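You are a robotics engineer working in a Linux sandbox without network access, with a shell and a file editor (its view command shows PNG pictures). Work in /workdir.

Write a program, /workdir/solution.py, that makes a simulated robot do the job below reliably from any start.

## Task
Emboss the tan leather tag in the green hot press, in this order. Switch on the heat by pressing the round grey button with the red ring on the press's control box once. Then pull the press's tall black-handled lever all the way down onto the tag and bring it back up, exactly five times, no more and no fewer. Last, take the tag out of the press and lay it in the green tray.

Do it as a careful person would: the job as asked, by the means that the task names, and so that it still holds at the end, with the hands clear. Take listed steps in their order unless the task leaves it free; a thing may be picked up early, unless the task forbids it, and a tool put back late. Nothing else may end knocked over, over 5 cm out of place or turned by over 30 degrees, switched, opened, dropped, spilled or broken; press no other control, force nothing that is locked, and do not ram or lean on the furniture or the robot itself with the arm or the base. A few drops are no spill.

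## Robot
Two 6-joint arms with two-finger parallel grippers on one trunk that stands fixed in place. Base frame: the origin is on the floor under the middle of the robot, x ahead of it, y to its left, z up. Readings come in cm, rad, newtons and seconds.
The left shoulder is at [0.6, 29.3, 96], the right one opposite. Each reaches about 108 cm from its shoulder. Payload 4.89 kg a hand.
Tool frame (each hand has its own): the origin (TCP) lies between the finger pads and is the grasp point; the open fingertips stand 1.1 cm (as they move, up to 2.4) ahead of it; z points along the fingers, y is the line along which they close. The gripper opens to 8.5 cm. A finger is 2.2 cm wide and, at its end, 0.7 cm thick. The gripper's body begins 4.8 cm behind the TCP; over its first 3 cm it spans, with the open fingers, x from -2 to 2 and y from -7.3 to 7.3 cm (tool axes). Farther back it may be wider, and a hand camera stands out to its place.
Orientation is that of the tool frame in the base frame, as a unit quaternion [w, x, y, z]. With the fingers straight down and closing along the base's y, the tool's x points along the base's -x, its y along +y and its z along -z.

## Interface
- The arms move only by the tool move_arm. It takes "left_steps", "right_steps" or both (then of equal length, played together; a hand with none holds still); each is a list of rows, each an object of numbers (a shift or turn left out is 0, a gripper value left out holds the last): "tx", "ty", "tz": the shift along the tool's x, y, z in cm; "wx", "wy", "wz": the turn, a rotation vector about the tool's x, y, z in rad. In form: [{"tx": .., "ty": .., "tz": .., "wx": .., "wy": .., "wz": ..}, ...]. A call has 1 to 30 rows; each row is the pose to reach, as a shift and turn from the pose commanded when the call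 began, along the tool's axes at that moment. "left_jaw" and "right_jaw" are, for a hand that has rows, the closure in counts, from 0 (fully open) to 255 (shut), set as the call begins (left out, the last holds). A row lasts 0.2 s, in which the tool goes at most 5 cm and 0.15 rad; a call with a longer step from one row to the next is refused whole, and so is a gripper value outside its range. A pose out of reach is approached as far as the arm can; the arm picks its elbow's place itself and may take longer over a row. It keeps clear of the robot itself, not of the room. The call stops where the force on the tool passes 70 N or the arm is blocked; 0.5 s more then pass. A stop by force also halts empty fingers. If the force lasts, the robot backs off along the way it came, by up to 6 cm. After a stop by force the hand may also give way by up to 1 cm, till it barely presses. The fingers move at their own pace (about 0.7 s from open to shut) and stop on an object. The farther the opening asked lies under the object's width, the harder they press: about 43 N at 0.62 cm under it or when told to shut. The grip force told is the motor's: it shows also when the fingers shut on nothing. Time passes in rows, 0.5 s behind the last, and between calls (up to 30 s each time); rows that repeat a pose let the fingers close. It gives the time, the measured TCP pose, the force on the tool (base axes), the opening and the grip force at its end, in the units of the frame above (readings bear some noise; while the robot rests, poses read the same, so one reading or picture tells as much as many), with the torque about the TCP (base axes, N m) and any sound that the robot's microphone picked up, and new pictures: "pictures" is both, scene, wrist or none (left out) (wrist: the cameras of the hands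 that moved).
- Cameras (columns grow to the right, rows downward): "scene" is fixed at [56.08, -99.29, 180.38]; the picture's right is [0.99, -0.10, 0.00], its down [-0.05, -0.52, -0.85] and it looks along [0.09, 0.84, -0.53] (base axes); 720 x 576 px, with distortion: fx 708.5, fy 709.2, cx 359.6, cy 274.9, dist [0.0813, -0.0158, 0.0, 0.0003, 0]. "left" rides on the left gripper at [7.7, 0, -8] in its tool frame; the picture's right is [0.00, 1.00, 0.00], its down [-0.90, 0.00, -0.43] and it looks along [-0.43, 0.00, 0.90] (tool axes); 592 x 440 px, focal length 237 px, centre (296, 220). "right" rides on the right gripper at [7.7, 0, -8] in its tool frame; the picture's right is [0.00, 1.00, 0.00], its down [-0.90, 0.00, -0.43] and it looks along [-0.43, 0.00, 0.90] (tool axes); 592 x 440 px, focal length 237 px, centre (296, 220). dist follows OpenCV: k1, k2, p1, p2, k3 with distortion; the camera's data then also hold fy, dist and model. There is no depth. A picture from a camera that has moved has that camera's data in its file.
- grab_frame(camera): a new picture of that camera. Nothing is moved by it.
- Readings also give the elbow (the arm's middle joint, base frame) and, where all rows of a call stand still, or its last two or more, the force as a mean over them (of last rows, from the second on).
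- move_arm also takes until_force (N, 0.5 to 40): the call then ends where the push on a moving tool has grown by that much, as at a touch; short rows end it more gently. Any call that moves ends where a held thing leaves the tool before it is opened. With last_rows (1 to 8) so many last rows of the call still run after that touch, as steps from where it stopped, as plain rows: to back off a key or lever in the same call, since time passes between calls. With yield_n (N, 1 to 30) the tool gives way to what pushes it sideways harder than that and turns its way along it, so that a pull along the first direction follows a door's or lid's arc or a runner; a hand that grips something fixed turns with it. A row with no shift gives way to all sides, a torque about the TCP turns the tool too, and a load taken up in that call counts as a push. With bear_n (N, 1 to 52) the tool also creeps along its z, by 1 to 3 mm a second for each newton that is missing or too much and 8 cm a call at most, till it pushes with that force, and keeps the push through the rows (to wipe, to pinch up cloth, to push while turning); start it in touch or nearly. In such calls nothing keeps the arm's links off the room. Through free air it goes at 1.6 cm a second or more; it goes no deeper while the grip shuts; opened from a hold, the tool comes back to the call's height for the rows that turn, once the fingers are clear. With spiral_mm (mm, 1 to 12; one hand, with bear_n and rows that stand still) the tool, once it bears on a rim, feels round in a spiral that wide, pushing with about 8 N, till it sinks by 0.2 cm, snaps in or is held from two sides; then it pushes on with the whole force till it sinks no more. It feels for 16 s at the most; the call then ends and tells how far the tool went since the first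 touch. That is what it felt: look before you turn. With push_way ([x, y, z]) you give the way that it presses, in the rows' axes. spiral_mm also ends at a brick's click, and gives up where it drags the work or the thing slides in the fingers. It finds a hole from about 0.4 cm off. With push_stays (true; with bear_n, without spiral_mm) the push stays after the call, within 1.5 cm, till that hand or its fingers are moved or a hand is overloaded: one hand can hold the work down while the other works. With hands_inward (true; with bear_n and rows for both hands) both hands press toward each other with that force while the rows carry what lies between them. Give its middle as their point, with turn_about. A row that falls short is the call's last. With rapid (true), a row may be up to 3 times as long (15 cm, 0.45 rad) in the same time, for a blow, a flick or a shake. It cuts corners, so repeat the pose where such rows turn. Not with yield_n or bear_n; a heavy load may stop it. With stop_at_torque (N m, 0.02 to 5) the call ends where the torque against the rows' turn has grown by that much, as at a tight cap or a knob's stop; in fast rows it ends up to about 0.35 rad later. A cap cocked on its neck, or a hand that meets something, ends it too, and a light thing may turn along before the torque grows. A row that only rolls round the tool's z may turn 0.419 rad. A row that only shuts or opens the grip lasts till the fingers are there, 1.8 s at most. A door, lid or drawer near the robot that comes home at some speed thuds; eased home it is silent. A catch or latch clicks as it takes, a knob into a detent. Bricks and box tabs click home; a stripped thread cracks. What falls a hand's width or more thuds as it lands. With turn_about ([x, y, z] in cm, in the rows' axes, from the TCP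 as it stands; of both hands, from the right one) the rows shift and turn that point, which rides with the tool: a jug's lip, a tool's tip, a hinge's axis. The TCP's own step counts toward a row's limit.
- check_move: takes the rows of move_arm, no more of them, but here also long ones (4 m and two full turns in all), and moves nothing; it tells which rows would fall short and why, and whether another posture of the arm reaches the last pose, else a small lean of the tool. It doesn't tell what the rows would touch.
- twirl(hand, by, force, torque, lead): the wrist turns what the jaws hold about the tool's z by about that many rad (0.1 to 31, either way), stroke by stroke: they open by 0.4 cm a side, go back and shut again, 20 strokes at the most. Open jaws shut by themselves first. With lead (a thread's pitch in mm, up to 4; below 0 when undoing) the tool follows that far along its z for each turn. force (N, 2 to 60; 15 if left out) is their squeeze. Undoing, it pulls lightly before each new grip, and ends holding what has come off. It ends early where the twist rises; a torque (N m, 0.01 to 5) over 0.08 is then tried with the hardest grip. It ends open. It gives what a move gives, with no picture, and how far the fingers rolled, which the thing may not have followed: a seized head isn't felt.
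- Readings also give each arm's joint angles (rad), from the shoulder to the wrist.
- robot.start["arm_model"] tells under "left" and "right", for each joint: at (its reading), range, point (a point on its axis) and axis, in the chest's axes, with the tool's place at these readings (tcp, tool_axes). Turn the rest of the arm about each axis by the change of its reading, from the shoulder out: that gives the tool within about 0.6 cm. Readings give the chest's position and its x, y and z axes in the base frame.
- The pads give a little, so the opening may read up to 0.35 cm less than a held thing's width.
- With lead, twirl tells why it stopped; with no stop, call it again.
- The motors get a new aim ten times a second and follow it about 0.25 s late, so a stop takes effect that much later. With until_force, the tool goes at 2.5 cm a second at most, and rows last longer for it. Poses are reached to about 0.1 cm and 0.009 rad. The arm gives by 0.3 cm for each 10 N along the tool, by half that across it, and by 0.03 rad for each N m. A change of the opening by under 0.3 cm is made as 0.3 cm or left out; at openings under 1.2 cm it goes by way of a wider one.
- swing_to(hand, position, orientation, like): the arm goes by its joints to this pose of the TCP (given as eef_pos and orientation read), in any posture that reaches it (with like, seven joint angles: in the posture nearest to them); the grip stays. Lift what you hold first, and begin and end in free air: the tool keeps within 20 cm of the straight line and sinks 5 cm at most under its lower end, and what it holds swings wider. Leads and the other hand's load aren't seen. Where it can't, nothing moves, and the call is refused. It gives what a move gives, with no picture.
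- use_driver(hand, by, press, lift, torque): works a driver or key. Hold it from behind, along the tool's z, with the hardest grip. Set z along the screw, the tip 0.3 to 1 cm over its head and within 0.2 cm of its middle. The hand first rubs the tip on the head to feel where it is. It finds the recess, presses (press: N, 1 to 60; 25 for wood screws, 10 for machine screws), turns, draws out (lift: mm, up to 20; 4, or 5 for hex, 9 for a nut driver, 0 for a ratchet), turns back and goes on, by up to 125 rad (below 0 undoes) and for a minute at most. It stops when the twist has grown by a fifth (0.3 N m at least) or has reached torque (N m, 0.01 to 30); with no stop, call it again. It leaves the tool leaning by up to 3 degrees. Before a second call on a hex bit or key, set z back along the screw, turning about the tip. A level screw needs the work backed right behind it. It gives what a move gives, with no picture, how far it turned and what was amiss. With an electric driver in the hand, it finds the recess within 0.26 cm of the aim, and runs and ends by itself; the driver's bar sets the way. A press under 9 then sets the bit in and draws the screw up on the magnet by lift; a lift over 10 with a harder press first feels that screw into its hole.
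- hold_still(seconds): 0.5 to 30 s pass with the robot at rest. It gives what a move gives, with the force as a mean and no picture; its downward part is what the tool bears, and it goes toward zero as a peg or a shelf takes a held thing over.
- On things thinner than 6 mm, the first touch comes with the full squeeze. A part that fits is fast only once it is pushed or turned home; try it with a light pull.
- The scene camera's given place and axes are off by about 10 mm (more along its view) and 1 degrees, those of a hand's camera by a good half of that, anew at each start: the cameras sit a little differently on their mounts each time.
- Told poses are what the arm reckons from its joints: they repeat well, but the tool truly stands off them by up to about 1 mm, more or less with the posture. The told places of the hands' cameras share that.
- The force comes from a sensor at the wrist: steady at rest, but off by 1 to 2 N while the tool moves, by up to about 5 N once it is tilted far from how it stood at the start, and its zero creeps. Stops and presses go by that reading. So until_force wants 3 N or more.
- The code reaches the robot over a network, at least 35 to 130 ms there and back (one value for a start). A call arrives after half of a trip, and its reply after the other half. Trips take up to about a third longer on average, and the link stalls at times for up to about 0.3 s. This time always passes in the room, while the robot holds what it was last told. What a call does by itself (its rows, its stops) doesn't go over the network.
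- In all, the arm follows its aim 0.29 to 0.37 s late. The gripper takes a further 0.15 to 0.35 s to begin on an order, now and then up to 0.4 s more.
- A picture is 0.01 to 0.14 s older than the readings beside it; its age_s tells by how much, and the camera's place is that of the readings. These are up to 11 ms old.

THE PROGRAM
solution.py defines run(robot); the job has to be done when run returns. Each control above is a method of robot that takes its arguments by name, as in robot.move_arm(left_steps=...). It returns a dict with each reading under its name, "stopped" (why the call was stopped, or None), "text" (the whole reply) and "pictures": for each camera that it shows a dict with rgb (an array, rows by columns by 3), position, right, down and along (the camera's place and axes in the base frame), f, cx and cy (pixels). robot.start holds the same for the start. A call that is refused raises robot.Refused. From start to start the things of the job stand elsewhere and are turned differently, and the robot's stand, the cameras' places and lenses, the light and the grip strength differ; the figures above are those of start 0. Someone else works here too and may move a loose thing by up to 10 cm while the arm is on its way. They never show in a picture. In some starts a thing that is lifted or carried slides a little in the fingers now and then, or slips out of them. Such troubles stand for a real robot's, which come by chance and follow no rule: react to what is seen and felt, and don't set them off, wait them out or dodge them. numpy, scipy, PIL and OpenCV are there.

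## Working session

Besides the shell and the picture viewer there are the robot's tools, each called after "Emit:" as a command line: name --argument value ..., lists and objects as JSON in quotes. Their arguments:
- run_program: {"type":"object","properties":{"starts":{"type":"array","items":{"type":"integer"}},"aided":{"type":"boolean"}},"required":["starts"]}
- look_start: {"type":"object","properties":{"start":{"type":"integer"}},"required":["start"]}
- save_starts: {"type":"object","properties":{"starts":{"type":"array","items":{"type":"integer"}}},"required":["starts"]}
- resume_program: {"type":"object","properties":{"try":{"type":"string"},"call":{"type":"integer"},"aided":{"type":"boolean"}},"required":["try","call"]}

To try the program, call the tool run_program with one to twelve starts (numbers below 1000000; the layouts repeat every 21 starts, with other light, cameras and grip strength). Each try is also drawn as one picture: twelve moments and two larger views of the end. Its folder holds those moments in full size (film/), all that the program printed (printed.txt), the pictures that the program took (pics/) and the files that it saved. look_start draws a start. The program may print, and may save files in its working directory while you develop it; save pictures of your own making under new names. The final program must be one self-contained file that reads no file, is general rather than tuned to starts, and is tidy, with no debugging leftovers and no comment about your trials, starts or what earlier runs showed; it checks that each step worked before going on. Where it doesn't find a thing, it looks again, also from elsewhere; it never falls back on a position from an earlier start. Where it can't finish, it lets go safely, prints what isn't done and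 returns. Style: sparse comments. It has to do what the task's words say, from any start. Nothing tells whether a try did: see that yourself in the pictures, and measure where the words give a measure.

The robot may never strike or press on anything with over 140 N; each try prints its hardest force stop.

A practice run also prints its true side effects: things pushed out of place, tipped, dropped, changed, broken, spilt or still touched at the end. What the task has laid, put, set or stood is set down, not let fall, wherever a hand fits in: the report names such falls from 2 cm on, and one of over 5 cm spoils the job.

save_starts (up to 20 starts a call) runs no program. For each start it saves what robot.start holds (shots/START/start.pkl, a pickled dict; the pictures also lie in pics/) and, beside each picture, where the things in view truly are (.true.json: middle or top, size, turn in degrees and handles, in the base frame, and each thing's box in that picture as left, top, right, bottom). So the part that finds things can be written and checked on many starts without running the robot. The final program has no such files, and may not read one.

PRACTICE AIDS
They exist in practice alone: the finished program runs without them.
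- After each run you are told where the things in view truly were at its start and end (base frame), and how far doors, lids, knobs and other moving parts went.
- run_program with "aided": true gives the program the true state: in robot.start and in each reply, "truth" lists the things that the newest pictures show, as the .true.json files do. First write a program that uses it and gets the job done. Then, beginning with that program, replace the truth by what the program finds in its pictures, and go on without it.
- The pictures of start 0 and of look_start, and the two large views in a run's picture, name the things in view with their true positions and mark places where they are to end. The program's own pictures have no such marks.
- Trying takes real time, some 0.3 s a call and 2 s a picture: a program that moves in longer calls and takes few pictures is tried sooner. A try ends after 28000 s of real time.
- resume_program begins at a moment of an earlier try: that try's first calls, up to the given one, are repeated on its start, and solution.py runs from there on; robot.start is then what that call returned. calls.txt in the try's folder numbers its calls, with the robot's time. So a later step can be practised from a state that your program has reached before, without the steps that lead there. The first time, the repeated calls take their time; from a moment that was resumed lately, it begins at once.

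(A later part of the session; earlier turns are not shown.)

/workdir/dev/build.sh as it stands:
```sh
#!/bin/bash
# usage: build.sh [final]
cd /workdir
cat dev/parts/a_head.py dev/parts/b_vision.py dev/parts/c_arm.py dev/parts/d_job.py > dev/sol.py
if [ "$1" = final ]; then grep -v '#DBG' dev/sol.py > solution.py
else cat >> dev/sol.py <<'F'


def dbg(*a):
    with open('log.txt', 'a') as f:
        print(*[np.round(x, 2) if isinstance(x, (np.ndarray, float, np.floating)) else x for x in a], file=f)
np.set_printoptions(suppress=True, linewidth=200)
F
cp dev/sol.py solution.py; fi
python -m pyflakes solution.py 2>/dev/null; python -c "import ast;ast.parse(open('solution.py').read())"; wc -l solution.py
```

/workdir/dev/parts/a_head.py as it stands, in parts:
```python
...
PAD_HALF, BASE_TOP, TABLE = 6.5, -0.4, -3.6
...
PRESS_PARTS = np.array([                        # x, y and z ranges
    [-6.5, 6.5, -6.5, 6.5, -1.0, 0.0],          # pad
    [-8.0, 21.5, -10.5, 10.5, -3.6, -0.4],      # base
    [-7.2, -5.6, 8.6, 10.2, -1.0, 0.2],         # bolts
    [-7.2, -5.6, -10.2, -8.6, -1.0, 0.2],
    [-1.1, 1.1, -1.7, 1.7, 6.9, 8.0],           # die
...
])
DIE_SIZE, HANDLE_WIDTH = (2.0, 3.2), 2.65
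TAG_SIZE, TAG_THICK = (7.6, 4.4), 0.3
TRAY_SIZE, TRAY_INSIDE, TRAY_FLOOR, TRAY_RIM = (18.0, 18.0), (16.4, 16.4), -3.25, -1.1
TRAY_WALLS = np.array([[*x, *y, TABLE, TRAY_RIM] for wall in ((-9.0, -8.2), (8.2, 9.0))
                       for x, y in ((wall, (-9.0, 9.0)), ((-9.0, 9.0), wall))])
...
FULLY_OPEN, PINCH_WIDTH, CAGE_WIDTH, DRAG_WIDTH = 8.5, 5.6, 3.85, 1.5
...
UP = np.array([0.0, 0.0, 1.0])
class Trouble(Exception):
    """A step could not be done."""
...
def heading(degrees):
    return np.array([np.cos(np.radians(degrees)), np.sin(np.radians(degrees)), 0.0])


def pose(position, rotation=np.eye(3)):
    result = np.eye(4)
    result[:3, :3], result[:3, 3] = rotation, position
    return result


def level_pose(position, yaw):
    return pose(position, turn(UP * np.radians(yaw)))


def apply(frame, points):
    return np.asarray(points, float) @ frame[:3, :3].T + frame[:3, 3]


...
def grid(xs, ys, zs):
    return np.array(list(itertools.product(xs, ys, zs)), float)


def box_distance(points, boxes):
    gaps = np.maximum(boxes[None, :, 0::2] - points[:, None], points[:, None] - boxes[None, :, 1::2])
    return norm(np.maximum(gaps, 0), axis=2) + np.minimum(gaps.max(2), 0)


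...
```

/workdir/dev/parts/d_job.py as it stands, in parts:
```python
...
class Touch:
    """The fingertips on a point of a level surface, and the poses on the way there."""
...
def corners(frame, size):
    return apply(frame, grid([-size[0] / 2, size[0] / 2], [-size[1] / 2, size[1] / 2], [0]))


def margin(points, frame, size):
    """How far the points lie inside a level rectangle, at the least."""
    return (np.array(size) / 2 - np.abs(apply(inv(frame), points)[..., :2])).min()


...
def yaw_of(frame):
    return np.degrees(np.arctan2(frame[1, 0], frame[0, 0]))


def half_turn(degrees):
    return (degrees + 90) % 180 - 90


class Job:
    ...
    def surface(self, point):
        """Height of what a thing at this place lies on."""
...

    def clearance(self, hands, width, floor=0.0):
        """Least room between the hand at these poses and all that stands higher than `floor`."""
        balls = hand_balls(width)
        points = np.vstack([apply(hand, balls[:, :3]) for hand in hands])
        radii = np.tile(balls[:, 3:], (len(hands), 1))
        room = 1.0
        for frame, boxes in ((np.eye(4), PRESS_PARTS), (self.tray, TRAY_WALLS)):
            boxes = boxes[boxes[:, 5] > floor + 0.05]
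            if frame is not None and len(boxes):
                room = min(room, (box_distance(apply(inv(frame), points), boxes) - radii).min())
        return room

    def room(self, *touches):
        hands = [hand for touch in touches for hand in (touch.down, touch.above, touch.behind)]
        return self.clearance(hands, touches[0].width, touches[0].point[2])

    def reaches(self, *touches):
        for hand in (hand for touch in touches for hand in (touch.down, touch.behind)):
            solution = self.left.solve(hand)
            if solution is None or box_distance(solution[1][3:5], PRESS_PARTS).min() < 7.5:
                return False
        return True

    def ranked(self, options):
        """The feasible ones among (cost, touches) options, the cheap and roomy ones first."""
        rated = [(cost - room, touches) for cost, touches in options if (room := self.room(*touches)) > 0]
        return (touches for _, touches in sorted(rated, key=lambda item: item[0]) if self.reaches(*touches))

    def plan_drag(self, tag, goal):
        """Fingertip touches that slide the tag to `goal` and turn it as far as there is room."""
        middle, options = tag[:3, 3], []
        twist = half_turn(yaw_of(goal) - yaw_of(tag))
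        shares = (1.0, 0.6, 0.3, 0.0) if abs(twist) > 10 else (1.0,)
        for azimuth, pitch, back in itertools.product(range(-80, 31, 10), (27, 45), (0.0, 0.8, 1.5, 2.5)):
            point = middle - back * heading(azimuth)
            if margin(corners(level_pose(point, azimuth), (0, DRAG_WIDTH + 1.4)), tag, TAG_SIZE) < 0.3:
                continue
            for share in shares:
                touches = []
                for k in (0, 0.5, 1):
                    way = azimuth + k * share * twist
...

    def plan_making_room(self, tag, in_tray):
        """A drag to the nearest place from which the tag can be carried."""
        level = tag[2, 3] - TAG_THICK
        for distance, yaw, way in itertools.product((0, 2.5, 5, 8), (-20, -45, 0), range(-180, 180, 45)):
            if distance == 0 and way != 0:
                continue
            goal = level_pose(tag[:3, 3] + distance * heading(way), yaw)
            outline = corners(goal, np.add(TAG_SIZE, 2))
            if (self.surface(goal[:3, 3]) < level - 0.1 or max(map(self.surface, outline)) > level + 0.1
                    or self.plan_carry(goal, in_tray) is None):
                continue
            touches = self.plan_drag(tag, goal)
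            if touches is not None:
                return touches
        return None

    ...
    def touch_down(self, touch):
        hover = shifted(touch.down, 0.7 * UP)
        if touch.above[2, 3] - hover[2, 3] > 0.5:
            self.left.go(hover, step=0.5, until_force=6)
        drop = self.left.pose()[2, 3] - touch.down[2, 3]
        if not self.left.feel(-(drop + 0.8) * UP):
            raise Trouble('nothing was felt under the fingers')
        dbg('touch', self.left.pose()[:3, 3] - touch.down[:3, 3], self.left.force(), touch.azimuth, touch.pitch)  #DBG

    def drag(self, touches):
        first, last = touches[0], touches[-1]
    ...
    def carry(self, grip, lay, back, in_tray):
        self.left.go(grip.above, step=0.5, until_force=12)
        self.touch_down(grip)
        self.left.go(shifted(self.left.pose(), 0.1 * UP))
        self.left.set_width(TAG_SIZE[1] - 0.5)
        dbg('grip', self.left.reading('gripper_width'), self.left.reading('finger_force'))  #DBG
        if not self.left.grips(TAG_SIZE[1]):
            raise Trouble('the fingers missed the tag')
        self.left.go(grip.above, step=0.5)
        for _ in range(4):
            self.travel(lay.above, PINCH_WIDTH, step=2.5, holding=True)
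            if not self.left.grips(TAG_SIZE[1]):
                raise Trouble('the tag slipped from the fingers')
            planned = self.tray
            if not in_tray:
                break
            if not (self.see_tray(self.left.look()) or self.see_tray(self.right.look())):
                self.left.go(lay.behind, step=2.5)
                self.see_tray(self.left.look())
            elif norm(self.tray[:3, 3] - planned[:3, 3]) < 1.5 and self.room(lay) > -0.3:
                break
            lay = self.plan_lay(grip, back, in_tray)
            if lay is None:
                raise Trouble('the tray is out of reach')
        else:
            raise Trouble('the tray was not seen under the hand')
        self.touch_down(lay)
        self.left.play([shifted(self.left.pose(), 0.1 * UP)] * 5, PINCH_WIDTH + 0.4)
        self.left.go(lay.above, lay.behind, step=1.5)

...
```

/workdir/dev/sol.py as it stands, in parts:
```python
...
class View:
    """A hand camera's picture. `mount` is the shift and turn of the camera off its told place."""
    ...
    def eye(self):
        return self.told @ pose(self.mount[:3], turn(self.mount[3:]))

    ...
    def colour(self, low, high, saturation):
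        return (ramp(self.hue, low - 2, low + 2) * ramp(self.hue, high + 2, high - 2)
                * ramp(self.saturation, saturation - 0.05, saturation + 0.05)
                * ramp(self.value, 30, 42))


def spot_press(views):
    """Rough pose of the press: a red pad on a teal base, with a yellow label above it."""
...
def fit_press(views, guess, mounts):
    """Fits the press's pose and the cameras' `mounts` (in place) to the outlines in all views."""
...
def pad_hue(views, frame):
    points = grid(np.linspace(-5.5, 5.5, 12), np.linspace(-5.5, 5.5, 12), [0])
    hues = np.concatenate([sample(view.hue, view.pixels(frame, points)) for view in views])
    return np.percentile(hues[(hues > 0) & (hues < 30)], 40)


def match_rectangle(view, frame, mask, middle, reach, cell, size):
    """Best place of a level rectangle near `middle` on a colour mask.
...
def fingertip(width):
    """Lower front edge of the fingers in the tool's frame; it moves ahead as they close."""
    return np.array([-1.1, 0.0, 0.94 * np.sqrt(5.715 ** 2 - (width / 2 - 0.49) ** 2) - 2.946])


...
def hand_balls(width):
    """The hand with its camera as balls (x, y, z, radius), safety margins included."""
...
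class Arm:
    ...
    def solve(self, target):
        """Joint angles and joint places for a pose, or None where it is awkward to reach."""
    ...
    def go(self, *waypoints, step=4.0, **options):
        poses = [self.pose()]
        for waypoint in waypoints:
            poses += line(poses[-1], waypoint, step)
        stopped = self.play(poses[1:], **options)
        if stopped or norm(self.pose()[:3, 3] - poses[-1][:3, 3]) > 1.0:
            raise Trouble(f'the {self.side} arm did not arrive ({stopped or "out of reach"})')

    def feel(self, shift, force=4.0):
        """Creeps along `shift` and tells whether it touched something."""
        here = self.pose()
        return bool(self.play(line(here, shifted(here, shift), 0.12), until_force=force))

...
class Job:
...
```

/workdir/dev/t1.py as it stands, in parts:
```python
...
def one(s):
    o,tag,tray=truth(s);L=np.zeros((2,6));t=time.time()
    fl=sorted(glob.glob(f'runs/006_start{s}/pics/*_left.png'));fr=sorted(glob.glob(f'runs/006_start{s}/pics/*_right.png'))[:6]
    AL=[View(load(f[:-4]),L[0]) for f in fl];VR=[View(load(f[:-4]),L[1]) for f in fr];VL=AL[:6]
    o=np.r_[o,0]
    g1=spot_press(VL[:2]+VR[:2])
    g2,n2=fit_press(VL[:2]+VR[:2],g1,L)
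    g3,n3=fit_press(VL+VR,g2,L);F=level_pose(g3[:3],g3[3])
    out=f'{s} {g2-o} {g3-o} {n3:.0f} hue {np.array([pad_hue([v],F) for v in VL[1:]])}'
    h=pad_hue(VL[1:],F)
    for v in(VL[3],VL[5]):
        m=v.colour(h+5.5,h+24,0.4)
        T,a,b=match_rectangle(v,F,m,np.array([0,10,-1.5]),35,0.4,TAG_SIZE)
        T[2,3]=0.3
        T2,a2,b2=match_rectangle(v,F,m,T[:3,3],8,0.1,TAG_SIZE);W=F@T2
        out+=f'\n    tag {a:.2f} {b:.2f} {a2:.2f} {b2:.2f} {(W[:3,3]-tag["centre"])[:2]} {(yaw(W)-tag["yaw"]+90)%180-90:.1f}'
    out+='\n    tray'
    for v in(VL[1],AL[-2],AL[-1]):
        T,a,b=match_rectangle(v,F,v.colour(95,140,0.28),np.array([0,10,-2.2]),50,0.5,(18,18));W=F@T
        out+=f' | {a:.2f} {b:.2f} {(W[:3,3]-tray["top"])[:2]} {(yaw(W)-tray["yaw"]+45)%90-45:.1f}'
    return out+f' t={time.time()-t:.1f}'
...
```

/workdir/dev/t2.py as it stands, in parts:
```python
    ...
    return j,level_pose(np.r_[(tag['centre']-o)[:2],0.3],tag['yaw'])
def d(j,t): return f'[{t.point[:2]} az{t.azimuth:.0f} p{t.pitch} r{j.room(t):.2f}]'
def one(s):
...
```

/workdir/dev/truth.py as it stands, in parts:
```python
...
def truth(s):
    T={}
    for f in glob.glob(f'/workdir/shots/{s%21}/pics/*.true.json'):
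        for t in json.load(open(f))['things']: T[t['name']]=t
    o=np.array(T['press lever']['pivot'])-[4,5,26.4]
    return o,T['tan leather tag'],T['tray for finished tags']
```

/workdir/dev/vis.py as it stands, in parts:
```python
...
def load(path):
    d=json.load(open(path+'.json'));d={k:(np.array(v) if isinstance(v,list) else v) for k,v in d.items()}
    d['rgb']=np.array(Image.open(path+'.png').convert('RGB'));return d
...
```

```bash
cd /workdir; python - <<'E'
p='dev/parts/d_job.py';s=open(p).read()
a=s.index("    def clearance(self");b=s.index("    def plan_making_room")
s=s[:a]+'''    def clearance(self, hands, width, floor=0.0):
        """Least room round the hand at these poses. The fingertips may rest on the height `floor`."""
        balls = np.tile(hand_balls(width), (len(hands), 1))
        points = np.vstack([apply(hand, hand_balls(width)[:, :3]) for hand in hands])
        tips = balls[:, 2:3] > fingertip(width)[2] - 2.5
        room = 1.0
        for frame, boxes in ((np.eye(4), SOLIDS), (self.tray, TRAY_WALLS)):
            if frame is not None:
                gaps = box_distance(apply(inv(frame), points), boxes) - balls[:, 3:]
                room = gaps.min(where=~(tips & (boxes[:, 5] < floor + 0.05)), initial=room)
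        return room

    def room(self, *touches):
        hands = [hand for touch in touches for hand in (touch.down, touch.above)] + [touches[0].behind]
        return self.clearance(hands, touches[0].width, touches[0].point[2])

    def reaches(self, *touches):
        for hand in (hand for touch in touches for hand in (touch.down, touch.behind)):
            solution = self.left.solve(hand)
            if solution is None or box_distance(solution[1][3:5], SOLIDS).min() < 7.5:
                return False
        return True

    def best(self, options):
        """The cheapest and roomiest of the (cost, touches) options that the arm can do."""
        options.sort(key=lambda option: option[0])
        winner = np.inf, None
        for cost, touches in options:
            if cost - 1.0 > winner[0]:
                break
            room = self.room(*touches)
            if room > 0 and cost - room < winner[0] and self.reaches(*touches):
                winner = cost - room, touches
        return winner

    def plan_drag(self, tag, goal):
        """Fingertip touches that slide the tag to `goal` and turn it as far as there is room."""
        middle, options = tag[:3, 3], []
        twist = half_turn(yaw_of(goal) - yaw_of(tag))
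        shares = (1.0, 0.6, 0.3, 0.0) if abs(twist) > 10 else (1.0,)
        points = apply(tag, grid([-2.7, -1.8, -0.9, 0, 0.9, 1.8, 2.7], [-1.2, -0.6, 0, 0.6, 1.2], [0]))
        for point, azimuth in itertools.product(points, range(-80, 31, 10)):
            if margin(corners(level_pose(point, azimuth), (0, DRAG_WIDTH + 1.4)), tag, TAG_SIZE) < 0.3:
                continue
            for share, pitch in itertools.product(shares, (27, 21, 45)):
                touches = [Touch(apply(level_pose(middle + k * (goal[:3, 3] - middle), k * share * twist),
                                       point - middle), azimuth + k * share * twist, pitch, DRAG_WIDTH)
                           for k in (0, 0.5, 1)]
                options.append((0.3 * norm(point - middle) + (1 - share) * abs(twist) / 30
                                + abs(touches[1].azimuth + 25) / 150 + 0.3 * (pitch != 27), touches))
        return self.best(options)[1]

    def plan_lay(self, grip, back, in_tray):
        """Where to let go. If the tray's rim is in the way, the tips stop just over its floor."""
        options = []
        for azimuth in range(-70, 21, 10):
            spots = [(abs(azimuth + 20) / 50, np.zeros(3))]
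            if in_tray:
                spots = []
                for ahead, lift in itertools.product((1.5, 0, -1.5, -3), (0, 0.5, 1.0, 1.5)):
                    spot = self.tray[:3, 3] + ahead * heading(azimuth) + (TRAY_FLOOR + lift) * UP
                    spare = margin(corners(level_pose(spot, azimuth), TAG_SIZE), self.tray, TRAY_INSIDE)
                    if spare > 1.0:
                        spots.append((2 * lift + 0.3 * max(0, 3.5 - spare), spot))
            options += [(cost + steeper / 20 + abs(azimuth - grip.azimuth) / 200,
                         [Touch(spot - back * heading(azimuth), azimuth, grip.pitch + steeper, PINCH_WIDTH)])
                        for cost, spot in spots for steeper in (0, 4, 8)]
        return self.best(options)

    def plan_carry(self, tag, in_tray):
        """A grip on the tag's long edges, and the place to lay it down with that grip."""
        foot, plans = tag[:3, 3] - TAG_THICK * UP, []
        azimuths = [(yaw_of(tag) + extra) % 360 - 180 for extra in (0, 180)]
        for pitch in (35, 31, 27, 45, 60, 75):
            cost, grip = self.best([(0.2 * back, [Touch(foot - back * heading(azimuth), azimuth, pitch, PINCH_WIDTH)])
                                    for azimuth in azimuths for back in (0.8, 1.6, 2.4)])
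            if grip is not None:
                more, lay = self.plan_lay(grip[0], norm(grip[0].point - foot), in_tray)
                if lay is not None:
                    plans.append((cost + more, grip + lay))
        return min(plans, key=lambda plan: plan[0], default=(0, None))[1]

'''+s[b:]
s=s.replace('''            lay = self.plan_lay(grip, back, in_tray)
            if lay is None:
                raise Trouble('the tray is out of reach')
''','''            touches = self.plan_lay(grip, back, in_tray)[1]
            if touches is None:
                raise Trouble('the tray is out of reach')
            lay = touches[0]
''')
s=s.replace('''        drop = self.left.pose()[2, 3] - touch.down[2, 3]
        if not self.left.feel(-(drop + 0.8) * UP):
            raise Trouble('nothing was felt under the fingers')
''','''        drop = self.left.pose()[2, 3] - touch.down[2, 3]
        if touch.point[2] > self.surface(touch.point) + 0.45:
            self.left.feel(-drop * UP)
        elif not self.left.feel(-(drop + 0.8) * UP):
            raise Trouble('nothing was felt under the fingers')
''')
open(p,'w').write(s)
p='dev/parts/a_head.py';s=open(p).read()
s=s.replace("DIE_SIZE,","SOLIDS = np.vstack([PRESS_PARTS, [-40.0, 60.0, -80.0, 80.0, -10.0, TABLE]])\nDIE_SIZE,",1)
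open(p,'w').write(s)
E
dev/build.sh; sed -i 's/{t.point\[:2\]}/{t.point}/' dev/t2.py; OMP_NUM_THREADS=1 python dev/t2.py | sed 's/ views.*//; s/-44:True -1:True//'
```

```text
928 solution.py
0 [ 0.5 -2.4] 42 drag [[-1.24 -3.16  0.3 ] az10 p27 r0.95][[-1.67  0.9   0.3 ] az-42 p27 r0.95] 0.7s
      [[-1.58  0.28  0.  ] az-10 p31 r0.92][[-16.2   37.72  -3.25] az-10 p31 r1.00] tray [-16.1  37.7] 0.2s 
1 [1.3 1.5] 22 drag [[-0.59  1.38  0.3 ] az-10 p27 r0.95][[-1.67  0.9   0.3 ] az-42 p27 r0.95] 0.7s
      [[-2.36  0.42  0.  ] az-10 p35 r1.00][[-8.15 32.31 -3.25] az-20 p35 r1.00] tray [-7.3 32. ] 0.2s 
2 [ 1.  -2.5] 42 drag [[-0.07 -2.66  0.3 ] az0 p27 r0.95][[-0.78  0.75  0.3 ] az-52 p27 r0.50] 0.9s
      [[-2.36  0.42  0.  ] az-10 p35 r1.00][[-0.58 38.79 -3.25] az-50 p35 r0.95] tray [ 0.  38.1] 0.2s 
3 [ 0.4 -2.4] -89 drag [[-0.2  -2.41  0.3 ] az-30 p21 r0.53][[-0.5  -0.33  0.3 ] az2 p21 r0.53] 2.2s
      [[-1.97  1.38  0.  ] az-35 p27 r0.67][[ 7.95 31.39 -3.25] az20 p35 r1.00] tray [ 8.8 31.7] 0.3s 
4 [2.5 0.8] 40 drag [[0.74 0.1  0.3 ] az0 p27 r0.52][[-1.67  0.9   0.3 ] az-50 p27 r0.92] 1.0s
      [[-1.58  0.28  0.  ] az-10 p31 r0.92][[-13.4   29.42  -3.25] az-10 p31 r0.97] tray [-13.3  29.4] 0.2s 
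5 [ 0.9 -1.1] 23 drag [[-0.99 -1.25  0.3 ] az-10 p27 r0.95][[-1.67  0.9   0.3 ] az-43 p27 r0.95] 0.6s
      [[-2.36  0.42  0.  ] az-10 p35 r1.00][[-15.69  21.36  -3.25] az-10 p35 r0.90] tray [-14.8  21.2] 0.2s 
6 [0.5 3.3] 4 drag [[-0.4   3.24  0.3 ] az-10 p27 r0.95][[-0.89  0.16  0.3 ] az-24 p27 r0.95] 0.5s
      [[-1.58  0.28  0.  ] az-10 p31 r0.92][[ 6.5  22.5  -3.25] az0 p31 r0.97] tray [ 6.6 22.5] 0.2s 
7 [0.9 3.5] -77 drag [[0.7  4.38 0.3 ] az-50 p27 r0.95][[-0.74  0.52  0.3 ] az-8 p27 r0.95] 0.6s
      [[-1.97  1.38  0.  ] az-35 p27 r0.67][[11.41 41.14 -3.25] az10 p35 r1.00] tray [12.3 41.3] 0.2s 
8 [ 1.2 -3.1] -50 drag [[-0.42 -2.11  0.3 ] az-10 p27 r0.81][[-1.82  0.54  0.3 ] az5 p27 r0.95] 1.0s
      [[-1.97  1.38  0.  ] az-35 p27 r0.67][[-5.19 31.08 -3.25] az-40 p35 r1.00] tray [-4.5 30.5] 0.2s 
9 [-2.5 -2.8] -2 drag [[-2.5 -2.8  0.3] az10 p27 r0.95][[0.  0.  0.3] az2 p27 r0.95] 0.2s
      [[-2.36  0.42  0.  ] az-10 p35 r1.00][[-7.39 33.44 -3.25] az10 p35 r0.95] tray [-6.5 33.6] 0.2s 
10 [2.5 0.6] -19 drag [[0.99 1.75 0.3 ] az-70 p27 r0.95][[-1.51  1.15  0.3 ] az-70 p27 r0.95] 0.3s
      [[-0.76  0.26  0.  ] az-19 p27 r0.63][[-5.55 32.63 -3.25] az20 p35 r1.00] tray [-4.8 32.9] 0.2s 
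11 [-2.4 -0.4] -109 drag [[-2.67  0.65  0.3 ] az-70 p27 r0.95][[-1.08  0.02  0.3 ] az4 p27 r0.95] 0.7s
      [[-1.97  1.38  0.  ] az-35 p27 r0.67][[-7.5  41.6  -3.25] az0 p35 r1.00] tray [-6.6 41.6] 0.2s 
12 [ 3.1 -1.1] -36 drag [[ 1.64 -0.04  0.3 ] az0 p21 r0.53][[-1.47  1.03  0.3 ] az1 p21 r0.53] 0.5s
      [[-1.97  1.38  0.  ] az-35 p27 r0.67][[ 4.61 30.74 -3.25] az10 p35 r1.00] tray [ 5.5 30.9] 0.3s 
13 [-3.2  3.4] -102 drag [[-3.2  3.4  0.3] az-70 p27 r0.95][[0.  0.  0.3] az-3 p27 r0.93] 0.6s
      [[-1.97  1.38  0.  ] az-35 p27 r0.67][[-6.69 22.96 -3.25] az-10 p35 r1.00] tray [-5.8 22.8] 0.2s 
14 [-2.1 -2.3] -47 drag [[-2.1 -2.3  0.3] az-10 p27 r0.95][[0.  0.  0.3] az2 p27 r0.95] 0.5s
      [[-1.97  1.38  0.  ] az-35 p27 r0.67][[-6.29 25.84 -3.25] az10 p35 r1.00] tray [-5.4 26. ] 0.2s 
15 [-1.8  3.3] -32 drag [[-1.8  3.3  0.3] az0 p27 r0.95][[0.  0.  0.3] az0 p27 r0.95] 0.1s
      [[-2.04  1.27  0.  ] az-32 p31 r0.60][[-2.08 25.95 -3.25] az-30 p35 r1.00] tray [-1.3 25.5] 0.2s 
16 [ 2.3 -1.9] 44 drag [[ 0.59 -2.72  0.3 ] az-10 p27 r0.32][[-1.67  0.9   0.3 ] az-64 p27 r0.94] 1.4s
      [[-1.58  0.28  0.  ] az-10 p31 r0.92][[ 7.75 31.09 -3.25] az-60 p31 r0.86] tray [ 7.8 31. ] 0.3s 
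17 [ 2.7 -1.4] 51 drag [[ 1.1  -2.42  0.3 ] az0 p27 r0.24][[-1.67  0.9   0.3 ] az-61 p27 r0.92] 1.2s
      [[-2.36  0.42  0.  ] az-10 p35 r1.00][[-13.88  26.15  -3.25] az-30 p35 r1.00] tray [-13.1  25.7] 0.2s 
18 [3.4 0.7] -69 drag [[2.43 3.22 0.3 ] az-60 p27 r0.87][[-2.21  1.55  0.3 ] az-26 p27 r0.95] 1.0s
      [[-1.97  1.38  0.  ] az-35 p27 r0.67][[20.55 35.51 -2.75] az-20 p27 r0.18] tray [21.4 35.2] 2.7s 
19 [ 0.7 -1.9] -24 drag [[-0.12 -1.53  0.3 ] az0 p27 r0.95][[-0.82  0.37  0.3 ] az0 p27 r0.95] 0.2s
      [[-2.19  0.98  0.  ] az-24 p31 r0.92][[ 4.51 40.24 -3.25] az10 p35 r1.00] tray [ 5.4 40.4] 0.2s 
20 [2.6 2.8] 2 drag [[1.66 3.97 0.3 ] az-60 p27 r0.95][[-0.68  1.34  0.3 ] az-72 p27 r0.95] 0.9s
      [[-2.36  0.42  0.  ] az-10 p35 r1.00][[-1.59 25.26 -3.25] az-10 p35 r0.90] tray [-0.7 25.1] 0.2s 
```

Emit:
run_program --starts '[0]'

```text
start 0: the program ran to its end; ended at 277 s after 163 calls; force stops 0; side effects: none; picture: runs/007_start0/film.png
truly, at the start (base frame, cm): heat switch of the press middle [83.0, -16.5, 79.0], slid to -0.0 (shut 0.0, open 0.2); press lever middle [88.8, 3.0, 116.6], turned to -0.0 degrees (shut 0.0, open 90.0); tan leather tag middle [82.5, -4.4, 78.3], turned -138.0 degrees; tray for finished tags top [65.9, 35.7, 74.8], turned -10.0 degrees
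truly, at the end (base frame, cm): heat switch of the press middle [83.0, -16.5, 79.0], slid to -0.0 (shut 0.0, open 0.2); press lever middle [88.8, 3.0, 116.6], turned to -0.0 degrees (shut 0.0, open 90.0); tan leather tag middle [65.6, 35.9, 75.1], turned 168.0 degrees; tray for finished tags top [65.9, 35.8, 74.8], turned -10.0 degrees; tray for finished tags middle [65.9, 35.8, 75.7], turned -10.0 degrees; tray of blank tags middle [67.5, -47.0, 75.7], turned 0.0 degrees; heated die middle [82.0, -2.0, 91.3], slid to 0.0 (shut 0.0, open 6.9); temperature dial of the press middle [81.9, -26.5, 79.3], turned to 0.0 degrees (shut 0.0, open 270.0)
truly, parts that move: heat switch of the press slides from 0 (shut) to 2 (open) mm: -0 at the start, -0 to 0.9 on the way, -0 at the end; press lever turns from 0 (shut) to 90 (open) degrees: -0 at the start, -0 to 86.2 on the way, -0 at the end; heated die slides from 0 (shut) to 69 (open) mm: -0 at the start, -0 to 66.1 on the way, 0 at the end; temperature dial of the press turns from 0 (shut) to 270 (open) degrees: 0 at the start, 0 to 0 on the way, 0 at the end
Trying again: the left arm did not arrive (stopped in row 13 (left hand): the held thing left the tool; the commanded pose is now the measured one).
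Trying again: the left arm did not arrive (stopped in row 7 (left hand): the held thing left the tool; the commanded pose is now the measured one).
Done: heat on, 5 strokes made, tag in the green tray.
```

```bash
cd /workdir; ls runs/007_start0; cat runs/007_start0/log.txt | grep -v '^  lever' ; grep '^  lever' runs/007_start0/log.txt | head -14
```

```text
calls.txt
film
film.png
log.txt
pics
printed.txt
solution.py
press [81.94 -2.   77.98 -0.02] 91.5 [ 0.09  0.38 -0.81 -0.01 -0.28  1.06]
tag [ 0.61 -2.4   0.3 ] 41.99 1.0 0.98
tag [ 0.63 -2.44  0.3 ] 41.76 1.0 0.91
touch [-0.01 -0.02  0.12] [-1.1  0.6 -0.2] 10.0 27
tag [2.06 3.09 0.3 ] 11.51 1.0 0.96
tag [2.03 3.05 0.3 ] 11.53 1.0 0.97
touch [ 0.07 -0.02  0.14] [-0.6  0.2 -0.3] -50.0 27
tag [0.04 0.14 0.3 ] -8.94 1.0 0.96
lamp 19.76 104.84
button [ 1.15  0.02 -0.03] [-2.6  0.8 -1.5] click
lamp 161.78 107.9
tag [0.07 0.11 0.3 ] -8.99 1.0 0.99
handle 2.63 16.9 [ 1.7  0.2 -1.6]
stroke 91.0 5.09 [ 0.11 -0.01  0.06] [ 2.3  0.2 -1.3]
tag [0.06 0.11 0.3 ] -9.33 1.0 0.99
stroke 91.0 5.64 [-0.1  -0.07 -0.01] [ 2.2 -0.3 -1.3]
tag [0.06 0.12 0.3 ] -9.46 1.0 0.99
stroke 90.5 5.16 [0.09 0.01 0.02] [ 2.1  0.5 -1.5]
tag [0.06 0.13 0.3 ] -9.16 1.0 0.99
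stroke 91.0 5.28 [ 0.01  0.01 -0.04] [ 1.5 -0.2 -2. ]
tag [0.06 0.13 0.3 ] -9.45 1.0 0.99
stroke 91.0 5.39 [ 0.01  0.01 -0.03] [ 1.8  0.5 -1.5]
handle 2.63 17.2 [-0.2  2.5 -1.6]
tag [0.06 0.09 0.3 ] -9.21 1.0 0.99
tag [0.06 0.08 0.3 ] -8.84 1.0 0.85
touch [ 0.   -0.02  0.13] [-0.9 -0.1 -0.2] -8.84 31
grip 4.4 28.0
tag [-8.95 23.17 -3.3 ] -9.53 1.0 0.99
tag [-8.99 23.15 -3.3 ] -9.54 1.0 1.0
touch [0.01 0.03 0.12] [-0.2 -0.5  1. ] -9.54 75
grip 4.4 24.7
tag [-16.41  37.88  -2.95] -12.2 1.0 1.0
  lever 84.0 5.74 None
  lever 86.0 4.93 None
  lever 86.5 4.98 None
  lever 87.0 4.88 None
  lever 87.5 5.37 None
  lever 88.0 5.59 thud
  lever 88.5 5.73 None
  lever 89.0 9.19 None
  lever 89.5 12.34 None
  lever 90.0 15.05 None
  lever 90.5 19.52 None
  lever 91.0 23.94 None
  lever 84.0 5.25 None
  lever 86.0 5.5 None
```

View /workdir/runs/007_start0/film.png

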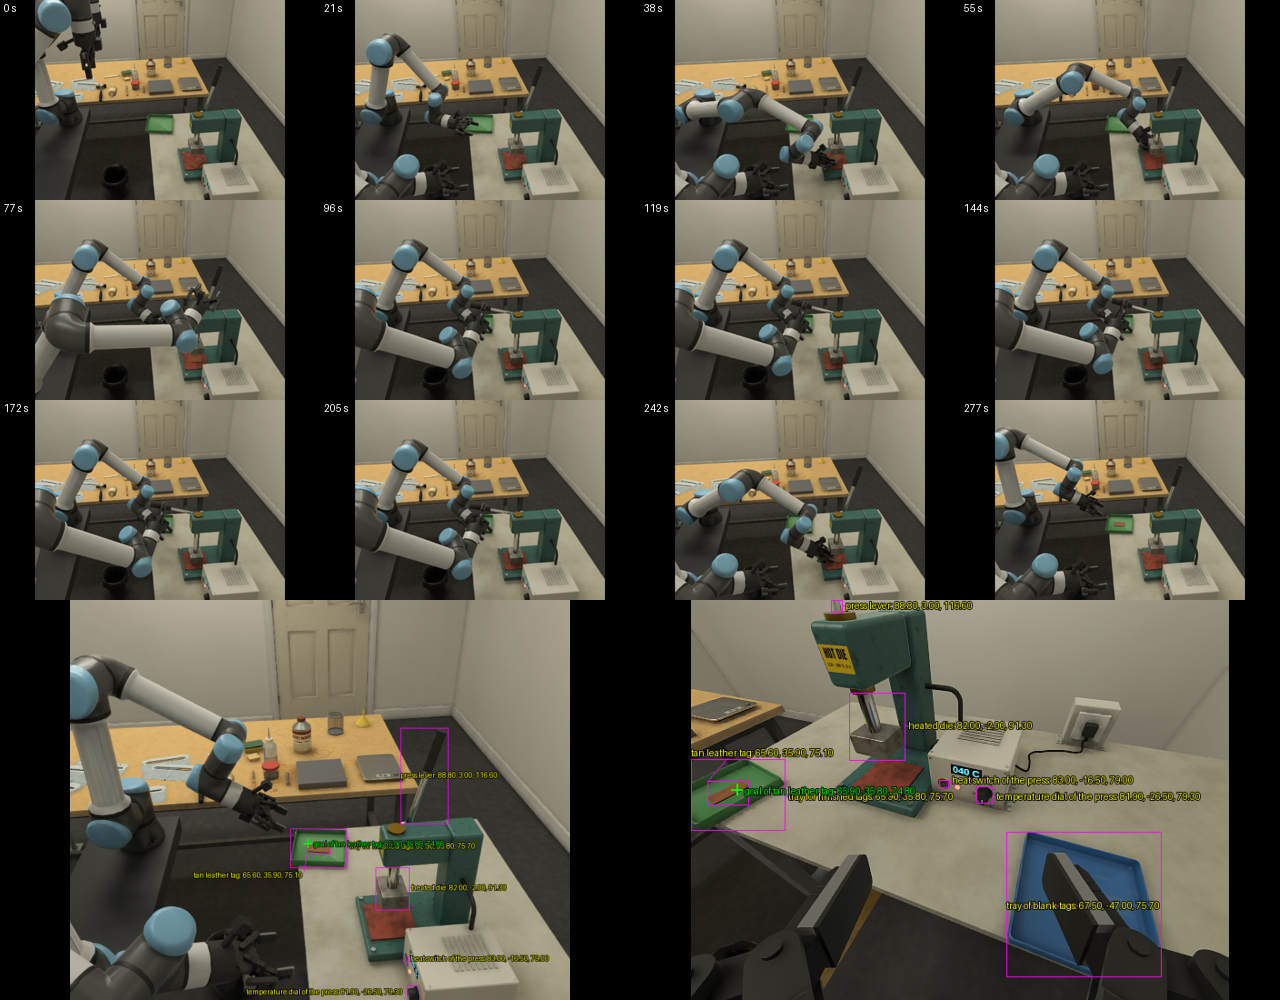

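```bash
cd /workdir; sed -n '22,44p;135,163p' runs/007_start0/calls.txt | tr '\n' ';'; echo; ls runs/007_start0/pics | grep png | tr '\n' ' '
```

```text
22 28.3 s grab_frame;23 30.9 s move_arm;24 31.0 s grab_frame;25 32.8 s move_arm;26 36.2 s move_arm;27 38.5 s move_arm;28 43.9 s move_arm;29 45.8 s move_arm;30 45.8 s grab_frame;31 48.0 s move_arm;32 48.0 s grab_frame;33 49.8 s move_arm;34 53.1 s move_arm;35 55.1 s move_arm;36 58.1 s move_arm;37 59.9 s move_arm;38 60.0 s grab_frame;39 62.0 s move_arm;40 64.2 s move_arm;41 64.3 s grab_frame;42 66.2 s move_arm;43 69.6 s move_arm;44 71.4 s move_arm;135 227.7 s grab_frame;136 230.1 s move_arm;137 230.1 s grab_frame;138 232.2 s move_arm;139 232.2 s grab_frame;140 233.5 s move_arm;141 236.8 s move_arm;142 239.4 s move_arm;143 240.2 s move_arm;144 242.5 s move_arm;145 243.5 s move_arm;146 246.6 s move_arm;147 249.4 s move_arm;148 249.5 s grab_frame;149 252.1 s move_arm;150 252.1 s grab_frame;151 253.5 s move_arm;152 256.7 s move_arm;153 259.0 s move_arm;154 261.1 s move_arm;155 261.9 s move_arm;156 264.0 s move_arm;157 266.4 s move_arm;158 268.5 s move_arm;159 268.5 s grab_frame;160 270.7 s move_arm;161 274.9 s move_arm;162 274.9 s grab_frame;163 277.2 s move_arm;
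000_left.png 000_right.png 000_scene.png 002_left.png 005_right.png 007_right.png 009_right.png 012_right.png 014_right.png 018_left.png 020_left.png 022_left.png 025_left.png 026_left.png 028_left.png 037_left.png 039_left.png 047_left.png 051_right.png 056_right.png 058_left.png 084_left.png 103_left.png 121_left.png 139_left.png 163_left.png 166_left.png 168_left.png 178_left.png 180_left.png 190_left.png 194_left.png 
```

Emit:
run_program --starts '[1,2,3,4]'

```text
start 1: the program ran to its end; ended at 245 s after 149 calls; force stops 0; side effects: none; picture: runs/008_start1/film.png
truly, at the start (base frame, cm): heat switch of the press middle [83.0, -21.5, 79.0], slid to -0.0 (shut 0.0, open 0.2); press lever middle [88.8, -2.0, 116.6], turned to -0.0 degrees (shut 0.0, open 90.0); tan leather tag middle [83.3, -5.5, 78.3], turned -158.0 degrees; tray for finished tags top [74.7, 25.0, 74.8], turned -108.0 degrees
truly, at the end (base frame, cm): heat switch of the press middle [83.0, -21.5, 79.0], slid to -0.0 (shut 0.0, open 0.2); press lever middle [88.8, -2.0, 116.6], turned to -0.0 degrees (shut 0.0, open 90.0); tan leather tag middle [75.6, 22.1, 75.1], turned 158.0 degrees; tray for finished tags top [74.7, 25.0, 74.8], turned -108.0 degrees; tray for finished tags middle [74.7, 25.0, 75.7], turned -108.0 degrees; tray of blank tags middle [73.0, -44.9, 75.7], turned 0.0 degrees; heated die middle [82.0, -7.0, 91.3], slid to 0.0 (shut 0.0, open 6.9); temperature dial of the press middle [81.9, -31.5, 79.3], turned to 0.0 degrees (shut 0.0, open 270.0)
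truly, parts that move: heat switch of the press slides from 0 (shut) to 2 (open) mm: -0 at the start, -0 to 0.8 on the way, -0 at the end; press lever turns from 0 (shut) to 90 (open) degrees: -0 at the start, -0 to 86.2 on the way, -0 at the end; heated die slides from 0 (shut) to 69 (open) mm: -0 at the start, -0 to 66.1 on the way, 0 at the end; temperature dial of the press turns from 0 (shut) to 270 (open) degrees: 0 at the start, 0 to 0 on the way, 0 at the end
Done: heat on, 5 strokes made, tag in the green tray.

start 2: the program ran to its end; ended at 283 s after 166 calls; force stops 0; side effects: none; picture: runs/008_start2/film.png
truly, at the start (base frame, cm): heat switch of the press middle [83.0, -21.5, 79.0], slid to -0.0 (shut 0.0, open 0.2); press lever middle [88.8, -2.0, 116.6], turned to -0.0 degrees (shut 0.0, open 90.0); tan leather tag middle [83.0, -9.5, 78.3], turned -138.0 degrees; tray for finished tags top [82.0, 31.1, 74.8], turned 126.0 degrees
truly, at the end (base frame, cm): heat switch of the press middle [83.0, -21.5, 79.0], slid to -0.0 (shut 0.0, open 0.2); press lever middle [88.8, -2.0, 116.6], turned to -0.0 degrees (shut 0.0, open 90.0); tan leather tag middle [81.4, 27.8, 75.1], turned 131.0 degrees; tray for finished tags top [82.0, 31.1, 74.8], turned 126.0 degrees; tray of blank tags middle [73.0, -45.8, 75.7], turned 0.0 degrees; heated die middle [82.0, -7.0, 91.3], slid to 0.0 (shut 0.0, open 6.9); tray for finished tags middle [82.0, 31.1, 75.7], turned 126.0 degrees; temperature dial of the press middle [81.9, -31.5, 79.3], turned to 0.0 degrees (shut 0.0, open 270.0)
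truly, parts that move: heat switch of the press slides from 0 (shut) to 2 (open) mm: -0 at the start, -0 to 0.9 on the way, -0 at the end; press lever turns from 0 (shut) to 90 (open) degrees: -0 at the start, -0 to 86.2 on the way, -0 at the end; heated die slides from 0 (shut) to 69 (open) mm: -0 at the start, -0 to 66.1 on the way, 0 at the end; temperature dial of the press turns from 0 (shut) to 270 (open) degrees: 0 at the start, 0 to 0 on the way, 0 at the end
Done: heat on, 5 strokes made, tag in the green tray.

start 3: the program ran to its end; ended at 298 s after 178 calls; force stops 0; side effects: none; picture: runs/008_start3/film.png
truly, at the start (base frame, cm): heat switch of the press middle [83.0, -26.5, 79.0], slid to -0.0 (shut 0.0, open 0.2); press lever middle [88.8, -7.0, 116.6], turned to -0.0 degrees (shut 0.0, open 90.0); tan leather tag middle [82.4, -14.4, 78.3], turned 91.0 degrees; tray for finished tags top [90.8, 19.7, 74.8], turned 108.0 degrees
truly, at the end (base frame, cm): heat switch of the press middle [83.0, -26.5, 79.0], slid to -0.0 (shut 0.0, open 0.2); press lever middle [88.8, -7.0, 116.6], turned to -0.0 degrees (shut 0.0, open 90.0); tan leather tag middle [92.1, 20.1, 75.1], turned -160.0 degrees; tray for finished tags top [90.8, 19.7, 74.8], turned 108.0 degrees; heated die middle [82.0, -12.0, 91.3], slid to 0.0 (shut 0.0, open 6.9); temperature dial of the press middle [81.9, -36.5, 79.3], turned to 0.0 degrees (shut 0.0, open 270.0); tray for finished tags middle [90.8, 19.7, 75.7], turned 108.0 degrees; tray of blank tags middle [83.4, -57.0, 75.7], turned 0.0 degrees
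truly, parts that move: heat switch of the press slides from 0 (shut) to 2 (open) mm: -0 at the start, -0 to 1 on the way, -0 at the end; press lever turns from 0 (shut) to 90 (open) degrees: -0 at the start, -0 to 86.2 on the way, -0 at the end; heated die slides from 0 (shut) to 69 (open) mm: -0 at the start, -0 to 66.1 on the way, 0 at the end; temperature dial of the press turns from 0 (shut) to 270 (open) degrees: 0 at the start, 0 to 0 on the way, 0 at the end
Done: heat on, 5 strokes made, tag in the green tray.

start 4: the program ran to its end; ended at 278 s after 161 calls; force stops 0; side effects: none; picture: runs/008_start4/film.png
truly, at the start (base frame, cm): press lever middle [88.8, -2.0, 116.6], turned to -0.0 degrees (shut 0.0, open 90.0); tan leather tag middle [84.5, -6.2, 78.3], turned -140.0 degrees; tray for finished tags top [68.7, 22.4, 74.8], turned 79.0 degrees
truly, at the end (base frame, cm): heat switch of the press middle [83.0, -21.5, 79.0], slid to -0.0 (shut 0.0, open 0.2); press lever middle [88.8, -2.0, 116.6], turned to -0.0 degrees (shut 0.0, open 90.0); tan leather tag middle [69.8, 19.7, 75.1], turned 171.0 degrees; tray for finished tags top [68.7, 22.4, 74.8], turned 79.0 degrees; tray for finished tags middle [68.7, 22.4, 75.7], turned 79.0 degrees; heated die middle [82.0, -7.0, 91.3], slid to 0.0 (shut 0.0, open 6.9); temperature dial of the press middle [81.9, -31.5, 79.3], turned to 0.0 degrees (shut 0.0, open 270.0); tray of blank tags middle [79.1, -52.0, 75.7], turned 0.0 degrees
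truly, parts that move: press lever turns from 0 (shut) to 90 (open) degrees: -0 at the start, -0 to 86.2 on the way, -0 at the end; heated die slides from 0 (shut) to 69 (open) mm: -0 at the start, -0 to 66.1 on the way, 0 at the end; heat switch of the press slides from 0 (shut) to 2 (open) mm: -0 at the start, -0 to 0.9 on the way, -0 at the end; temperature dial of the press turns from 0 (shut) to 270 (open) degrees: 0 at the start, 0 to 0 on the way, 0 at the end
Done: heat on, 5 strokes made, tag in the green tray.
```

```bash
cd /workdir; cat > dev/lg.sh <<'E'
for d in "$@"; do echo "== $d"; awk '/^  lever/{next} /^stroke/{printf "S%s ",$2;s=1;next} /^handle/{s=0;printf "H%s\n",$2;next} {if(!s)print}' $d/log.txt | grep -v '^lamp'; done
E
bash dev/lg.sh runs/008_start*
```

```text
== runs/008_start1
press [81.96 -6.94 78.12 -0.  ] 93.0 [ 0.26  0.38 -0.76 -0.15  0.28  0.35]
tag [1.31 1.51 0.3 ] 21.9 1.0 1.0
tag [-1.51  2.31  0.3 ] 24.0 0.9 0.91
tag [-1.59  2.29  0.3 ] 23.96 1.0 0.95
touch [ 0.04 -0.02  0.01] [ 1.5  1.7 -0.7] 10.0 27
tag [-0.05  0.23  0.3 ] -4.93 1.0 0.94
button [ 1.13 -0.01  0.08] [-1.9  2.6  1.9] click
tag [-0.04  0.25  0.3 ] -5.13 1.0 1.0
H2.65
S91.0 S90.5 S90.5 S90.5 S91.0 H2.65
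tag [-0.03  0.17  0.3 ] -5.02 1.0 1.0
tag [-0.17  0.21  0.3 ] -4.61 1.0 0.83
touch [ 0.04 -0.02 -0.03] [2.  1.6 0. ] -4.61 35
grip 4.41 22.1
touch [ 0.09 -0.03  0.17] [2.6 1.4 0.1] -20 35
tag [-6.37 29.14 -2.95] -21.43 0.99 1.0
== runs/008_start2
press [82.08 -7.23 78.13 -0.26] 90.75 [-0.05 -0.12  0.35 -0.47 -0.52  0.1 ]
tag [ 1.12 -2.48  0.3 ] 41.75 1.0 1.0
tag [ 1.18 -2.44  0.3 ] 41.86 1.0 0.76
touch [ 0.05 -0.01  0.03] [-1.49 -1.31  4.3 ] 0.0 27
tag [0.03 0.12 0.3 ] 9.46 1.0 0.79
tag [0.31 0.18 0.3 ] 9.33 0.98 0.69
touch [ 0.04 -0.07  0.03] [-1.79 -1.11  4.3 ] 0.0 27
tag [-0.01  0.21  0.3 ] 3.13 1.0 0.85
tag [0.15 0.27 0.3 ] 3.01 0.95 0.7
touch [-0.03  0.04  0.03] [-1.49 -1.11  4.7 ] 0.0 27
tag [ 0.09 -0.01  0.3 ] -1.52 0.98 0.67
button [ 1.12 -0.05 -0.08] [-3.31  2.18  0.3 ] click
tag [-0.06 -0.08  0.3 ] -2.74 1.0 1.0
H2.64
S91.0 S91.0 S91.0 S91.0 S91.0 H2.64
tag [-0.02 -0.02  0.3 ] -2.55 1.0 1.0
tag [0.06 0.   0.3 ] -2.21 1.0 0.76
touch [-0.03 -0.05  0.02] [-0.79 -1.1   3.7 ] -2.21 35
grip 4.41 17.8
touch [0.01 0.01 0.21] [-1.09 -1.81  2.5 ] -50 35
tag [-0.87 34.79 -2.95] -49.28 1.0 1.0
== runs/008_start3
press [ 81.92 -12.04  78.05  -0.09] 92.58 [ 0.39 -0.25 -0.83  0.24  0.8   0.51]
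tag [ 0.49 -2.41  0.3 ] -88.65 1.0 1.0
tag [ 0.5  -2.33  0.3 ] -90.0 1.0 0.97
touch [0.11 0.03 0.07] [0.8 1.5 3.7] -30.0 21
tag [-0.08 -0.39  0.3 ] -69.28 1.0 0.98
tag [-0.04 -0.28  0.3 ] -69.07 1.0 0.8
touch [-0.02 -0.04  0.08] [-0.   1.   3.2] -30.0 27
tag [-0.34 -0.41  0.3 ] -56.53 1.0 0.94
tag [-0.25 -0.31  0.3 ] -56.32 1.0 0.8
touch [-0.03  0.06  0.08] [0.8 1.1 3.7] -20.0 27
tag [-0.06 -0.23  0.3 ] -48.2 1.0 0.81
tag [-0.02 -0.12  0.3 ] -48.39 1.0 0.83
touch [0.04 0.02 0.09] [1.1 1.3 3.1] -20.0 27
tag [-0.23 -0.18  0.3 ] -43.21 1.0 0.88
tag [-0.19 -0.17  0.3 ] -43.16 1.0 0.81
touch [-0.    0.01  0.08] [0.3 1.8 3.6] -10.0 27
tag [-0.06 -0.09  0.3 ] -39.59 1.0 0.78
button [1.23 0.01 0.02] [-1.09 -3.9   1.  ] click
tag [-0.01 -0.03  0.3 ] -40.01 1.0 0.99
H2.64
S91.0 S91.0 S91.0 S91.0 S90.5 H2.64
tag [0.03 0.02 0.3 ] -39.63 1.0 0.99
tag [-0.    0.02  0.3 ] -39.8 0.99 0.84
touch [-0.01  0.05  0.08] [0.6 0.6 3. ] -39.8 27
grip 4.41 17.7
touch [-0.01 -0.01  0.25] [1.1 3.  3.3] 20 35
tag [10.05 32.06 -2.95] 20.23 1.0 1.0
== runs/008_start4
press [81.92 -7.1  78.09 -0.11] 94.0 [-0.39  0.79  2.61  0.29 -0.25 -0.19]
tag [2.6  0.82 0.3 ] 40.2 1.0 0.99
tag [2.6  0.79 0.3 ] 40.22 1.0 0.82
touch [-0.07  0.02  0.1 ] [-0.9  0.8  2.7] 0.0 27
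tag [0.29 0.39 0.3 ] 1.39 1.0 0.97
tag [0.37 0.29 0.3 ] 0.0 0.96 0.9
touch [-0.   -0.05  0.09] [-1.7  1.1  2.8] 0.0 27
tag [0.08 0.04 0.3 ] -3.53 0.98 0.92
button [1.17 0.05 0.  ] [-1.   0.7 -1.2] click
tag [-0.03  0.08  0.3 ] -4.4 1.0 1.0
H2.64
S91.5 S91.5 S91.5 S91.0 S91.0 H2.64
tag [-0.    0.07  0.3 ] -3.87 1.0 1.0
tag [0.03 0.04 0.3 ] -3.88 1.0 0.98
touch [0.02 0.02 0.07] [-0.7  0.4  3. ] -3.88 31
grip 4.39 20.8
touch [ 0.09 -0.06  0.24] [-0.7  1.   2.4] -10 31
tag [-12.12  26.7   -2.95] -8.76 1.0 1.0
```

```bash
cd /workdir; cat > dev/replay.py <<'E'
import sys,time,pickle;sys.path.insert(0,'/workdir/dev')
from vis import load;from truth import *;import sol;from sol import *
from PIL import Image
np.set_printoptions(suppress=True,linewidth=200,precision=2)
sol.dbg=lambda *a:None
class R: pass
def replay(d):
    s=int(d.split('start')[-1]);r=R();r.start=pickle.load(open(f'/workdir/shots/{s%21}/start.pkl','rb'));j=Job(r)
    fl=sorted(glob.glob(f'{d}/pics/*_left.png'));fr=sorted(glob.glob(f'{d}/pics/*_right.png'))
    L=[View(load(f[:-4]),j.mounts[0]) for f in fl];V=[View(load(f[:-4]),j.mounts[1]) for f in fr]
    for v,f in zip(L+V,fl+fr):v.name=f
    g=spot_press(L[:2]+V[:2]);g,_=fit_press(L[:2]+V[:2],g,j.mounts);g,_=fit_press(L[:6]+V[:6],g,j.mounts)
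    j.frame[:]=level_pose(g[:3],g[3]);j.pad_hues={j.left:pad_hue(L[2:6],j.frame),j.right:pad_hue(V[2:6],j.frame)}
    return j,L,V,truth(s)
E
cat > dev/t4.py <<'E'
from replay import *
ims=[]
for s in(1,2,4):
    j,L,V,(o,tag,tray)=replay(f'/workdir/runs/008_start{s}')
    for v in L[-5:]:
        T,a,b=match_rectangle(v,j.frame,v.colour(95,140,0.28),np.array([0,12,-1.7]),45,0.5,TRAY_SIZE);W=j.frame@T
        print(s,v.name[-12:],f'{a:.2f} {b:.2f}',(W[:3,3]-tray['top'])[:2],round((yaw_of(W)-tray['yaw']+45)%90-45))
    ims.append(np.hstack([np.array(Image.open(v.name).convert('RGB')) for v in(L[-5],L[-2],L[-1])]))
Image.fromarray(np.vstack(ims)).save('/workdir/dev/a.png')
E
cd dev; python t4.py
```

```text
1 157_left.png 0.02 0.17 [ 0.36 -0.83] -8
1 159_left.png 0.05 0.22 [-0.7  -1.45] -2
1 169_left.png 0.18 0.63 [0.39 0.06] 0
1 172_left.png 0.17 0.62 [ 0.42 -0.25] 3
1 178_left.png 0.65 0.85 [0.34 0.1 ] 0
2 177_left.png 0.00 0.00 [ 0.33 15.67] -6
2 179_left.png 0.00 0.00 [4.27 2.15] -6
2 189_left.png 0.20 0.62 [ 0.19 -0.55] 1
2 192_left.png 0.15 0.61 [ 0.54 -0.31] -1
2 198_left.png 0.67 0.86 [ 0.47 -0.37] -1
4 171_left.png 0.00 0.00 [48.83 24.43] 1
4 173_left.png 0.00 0.00 [20.8  10.98] 41
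4 182_left.png 0.19 0.54 [ 0.51 -0.17] 0
4 185_left.png 0.22 0.56 [0.57 0.04] -1
4 191_left.png 0.68 0.72 [0.54 0.05] -2
```

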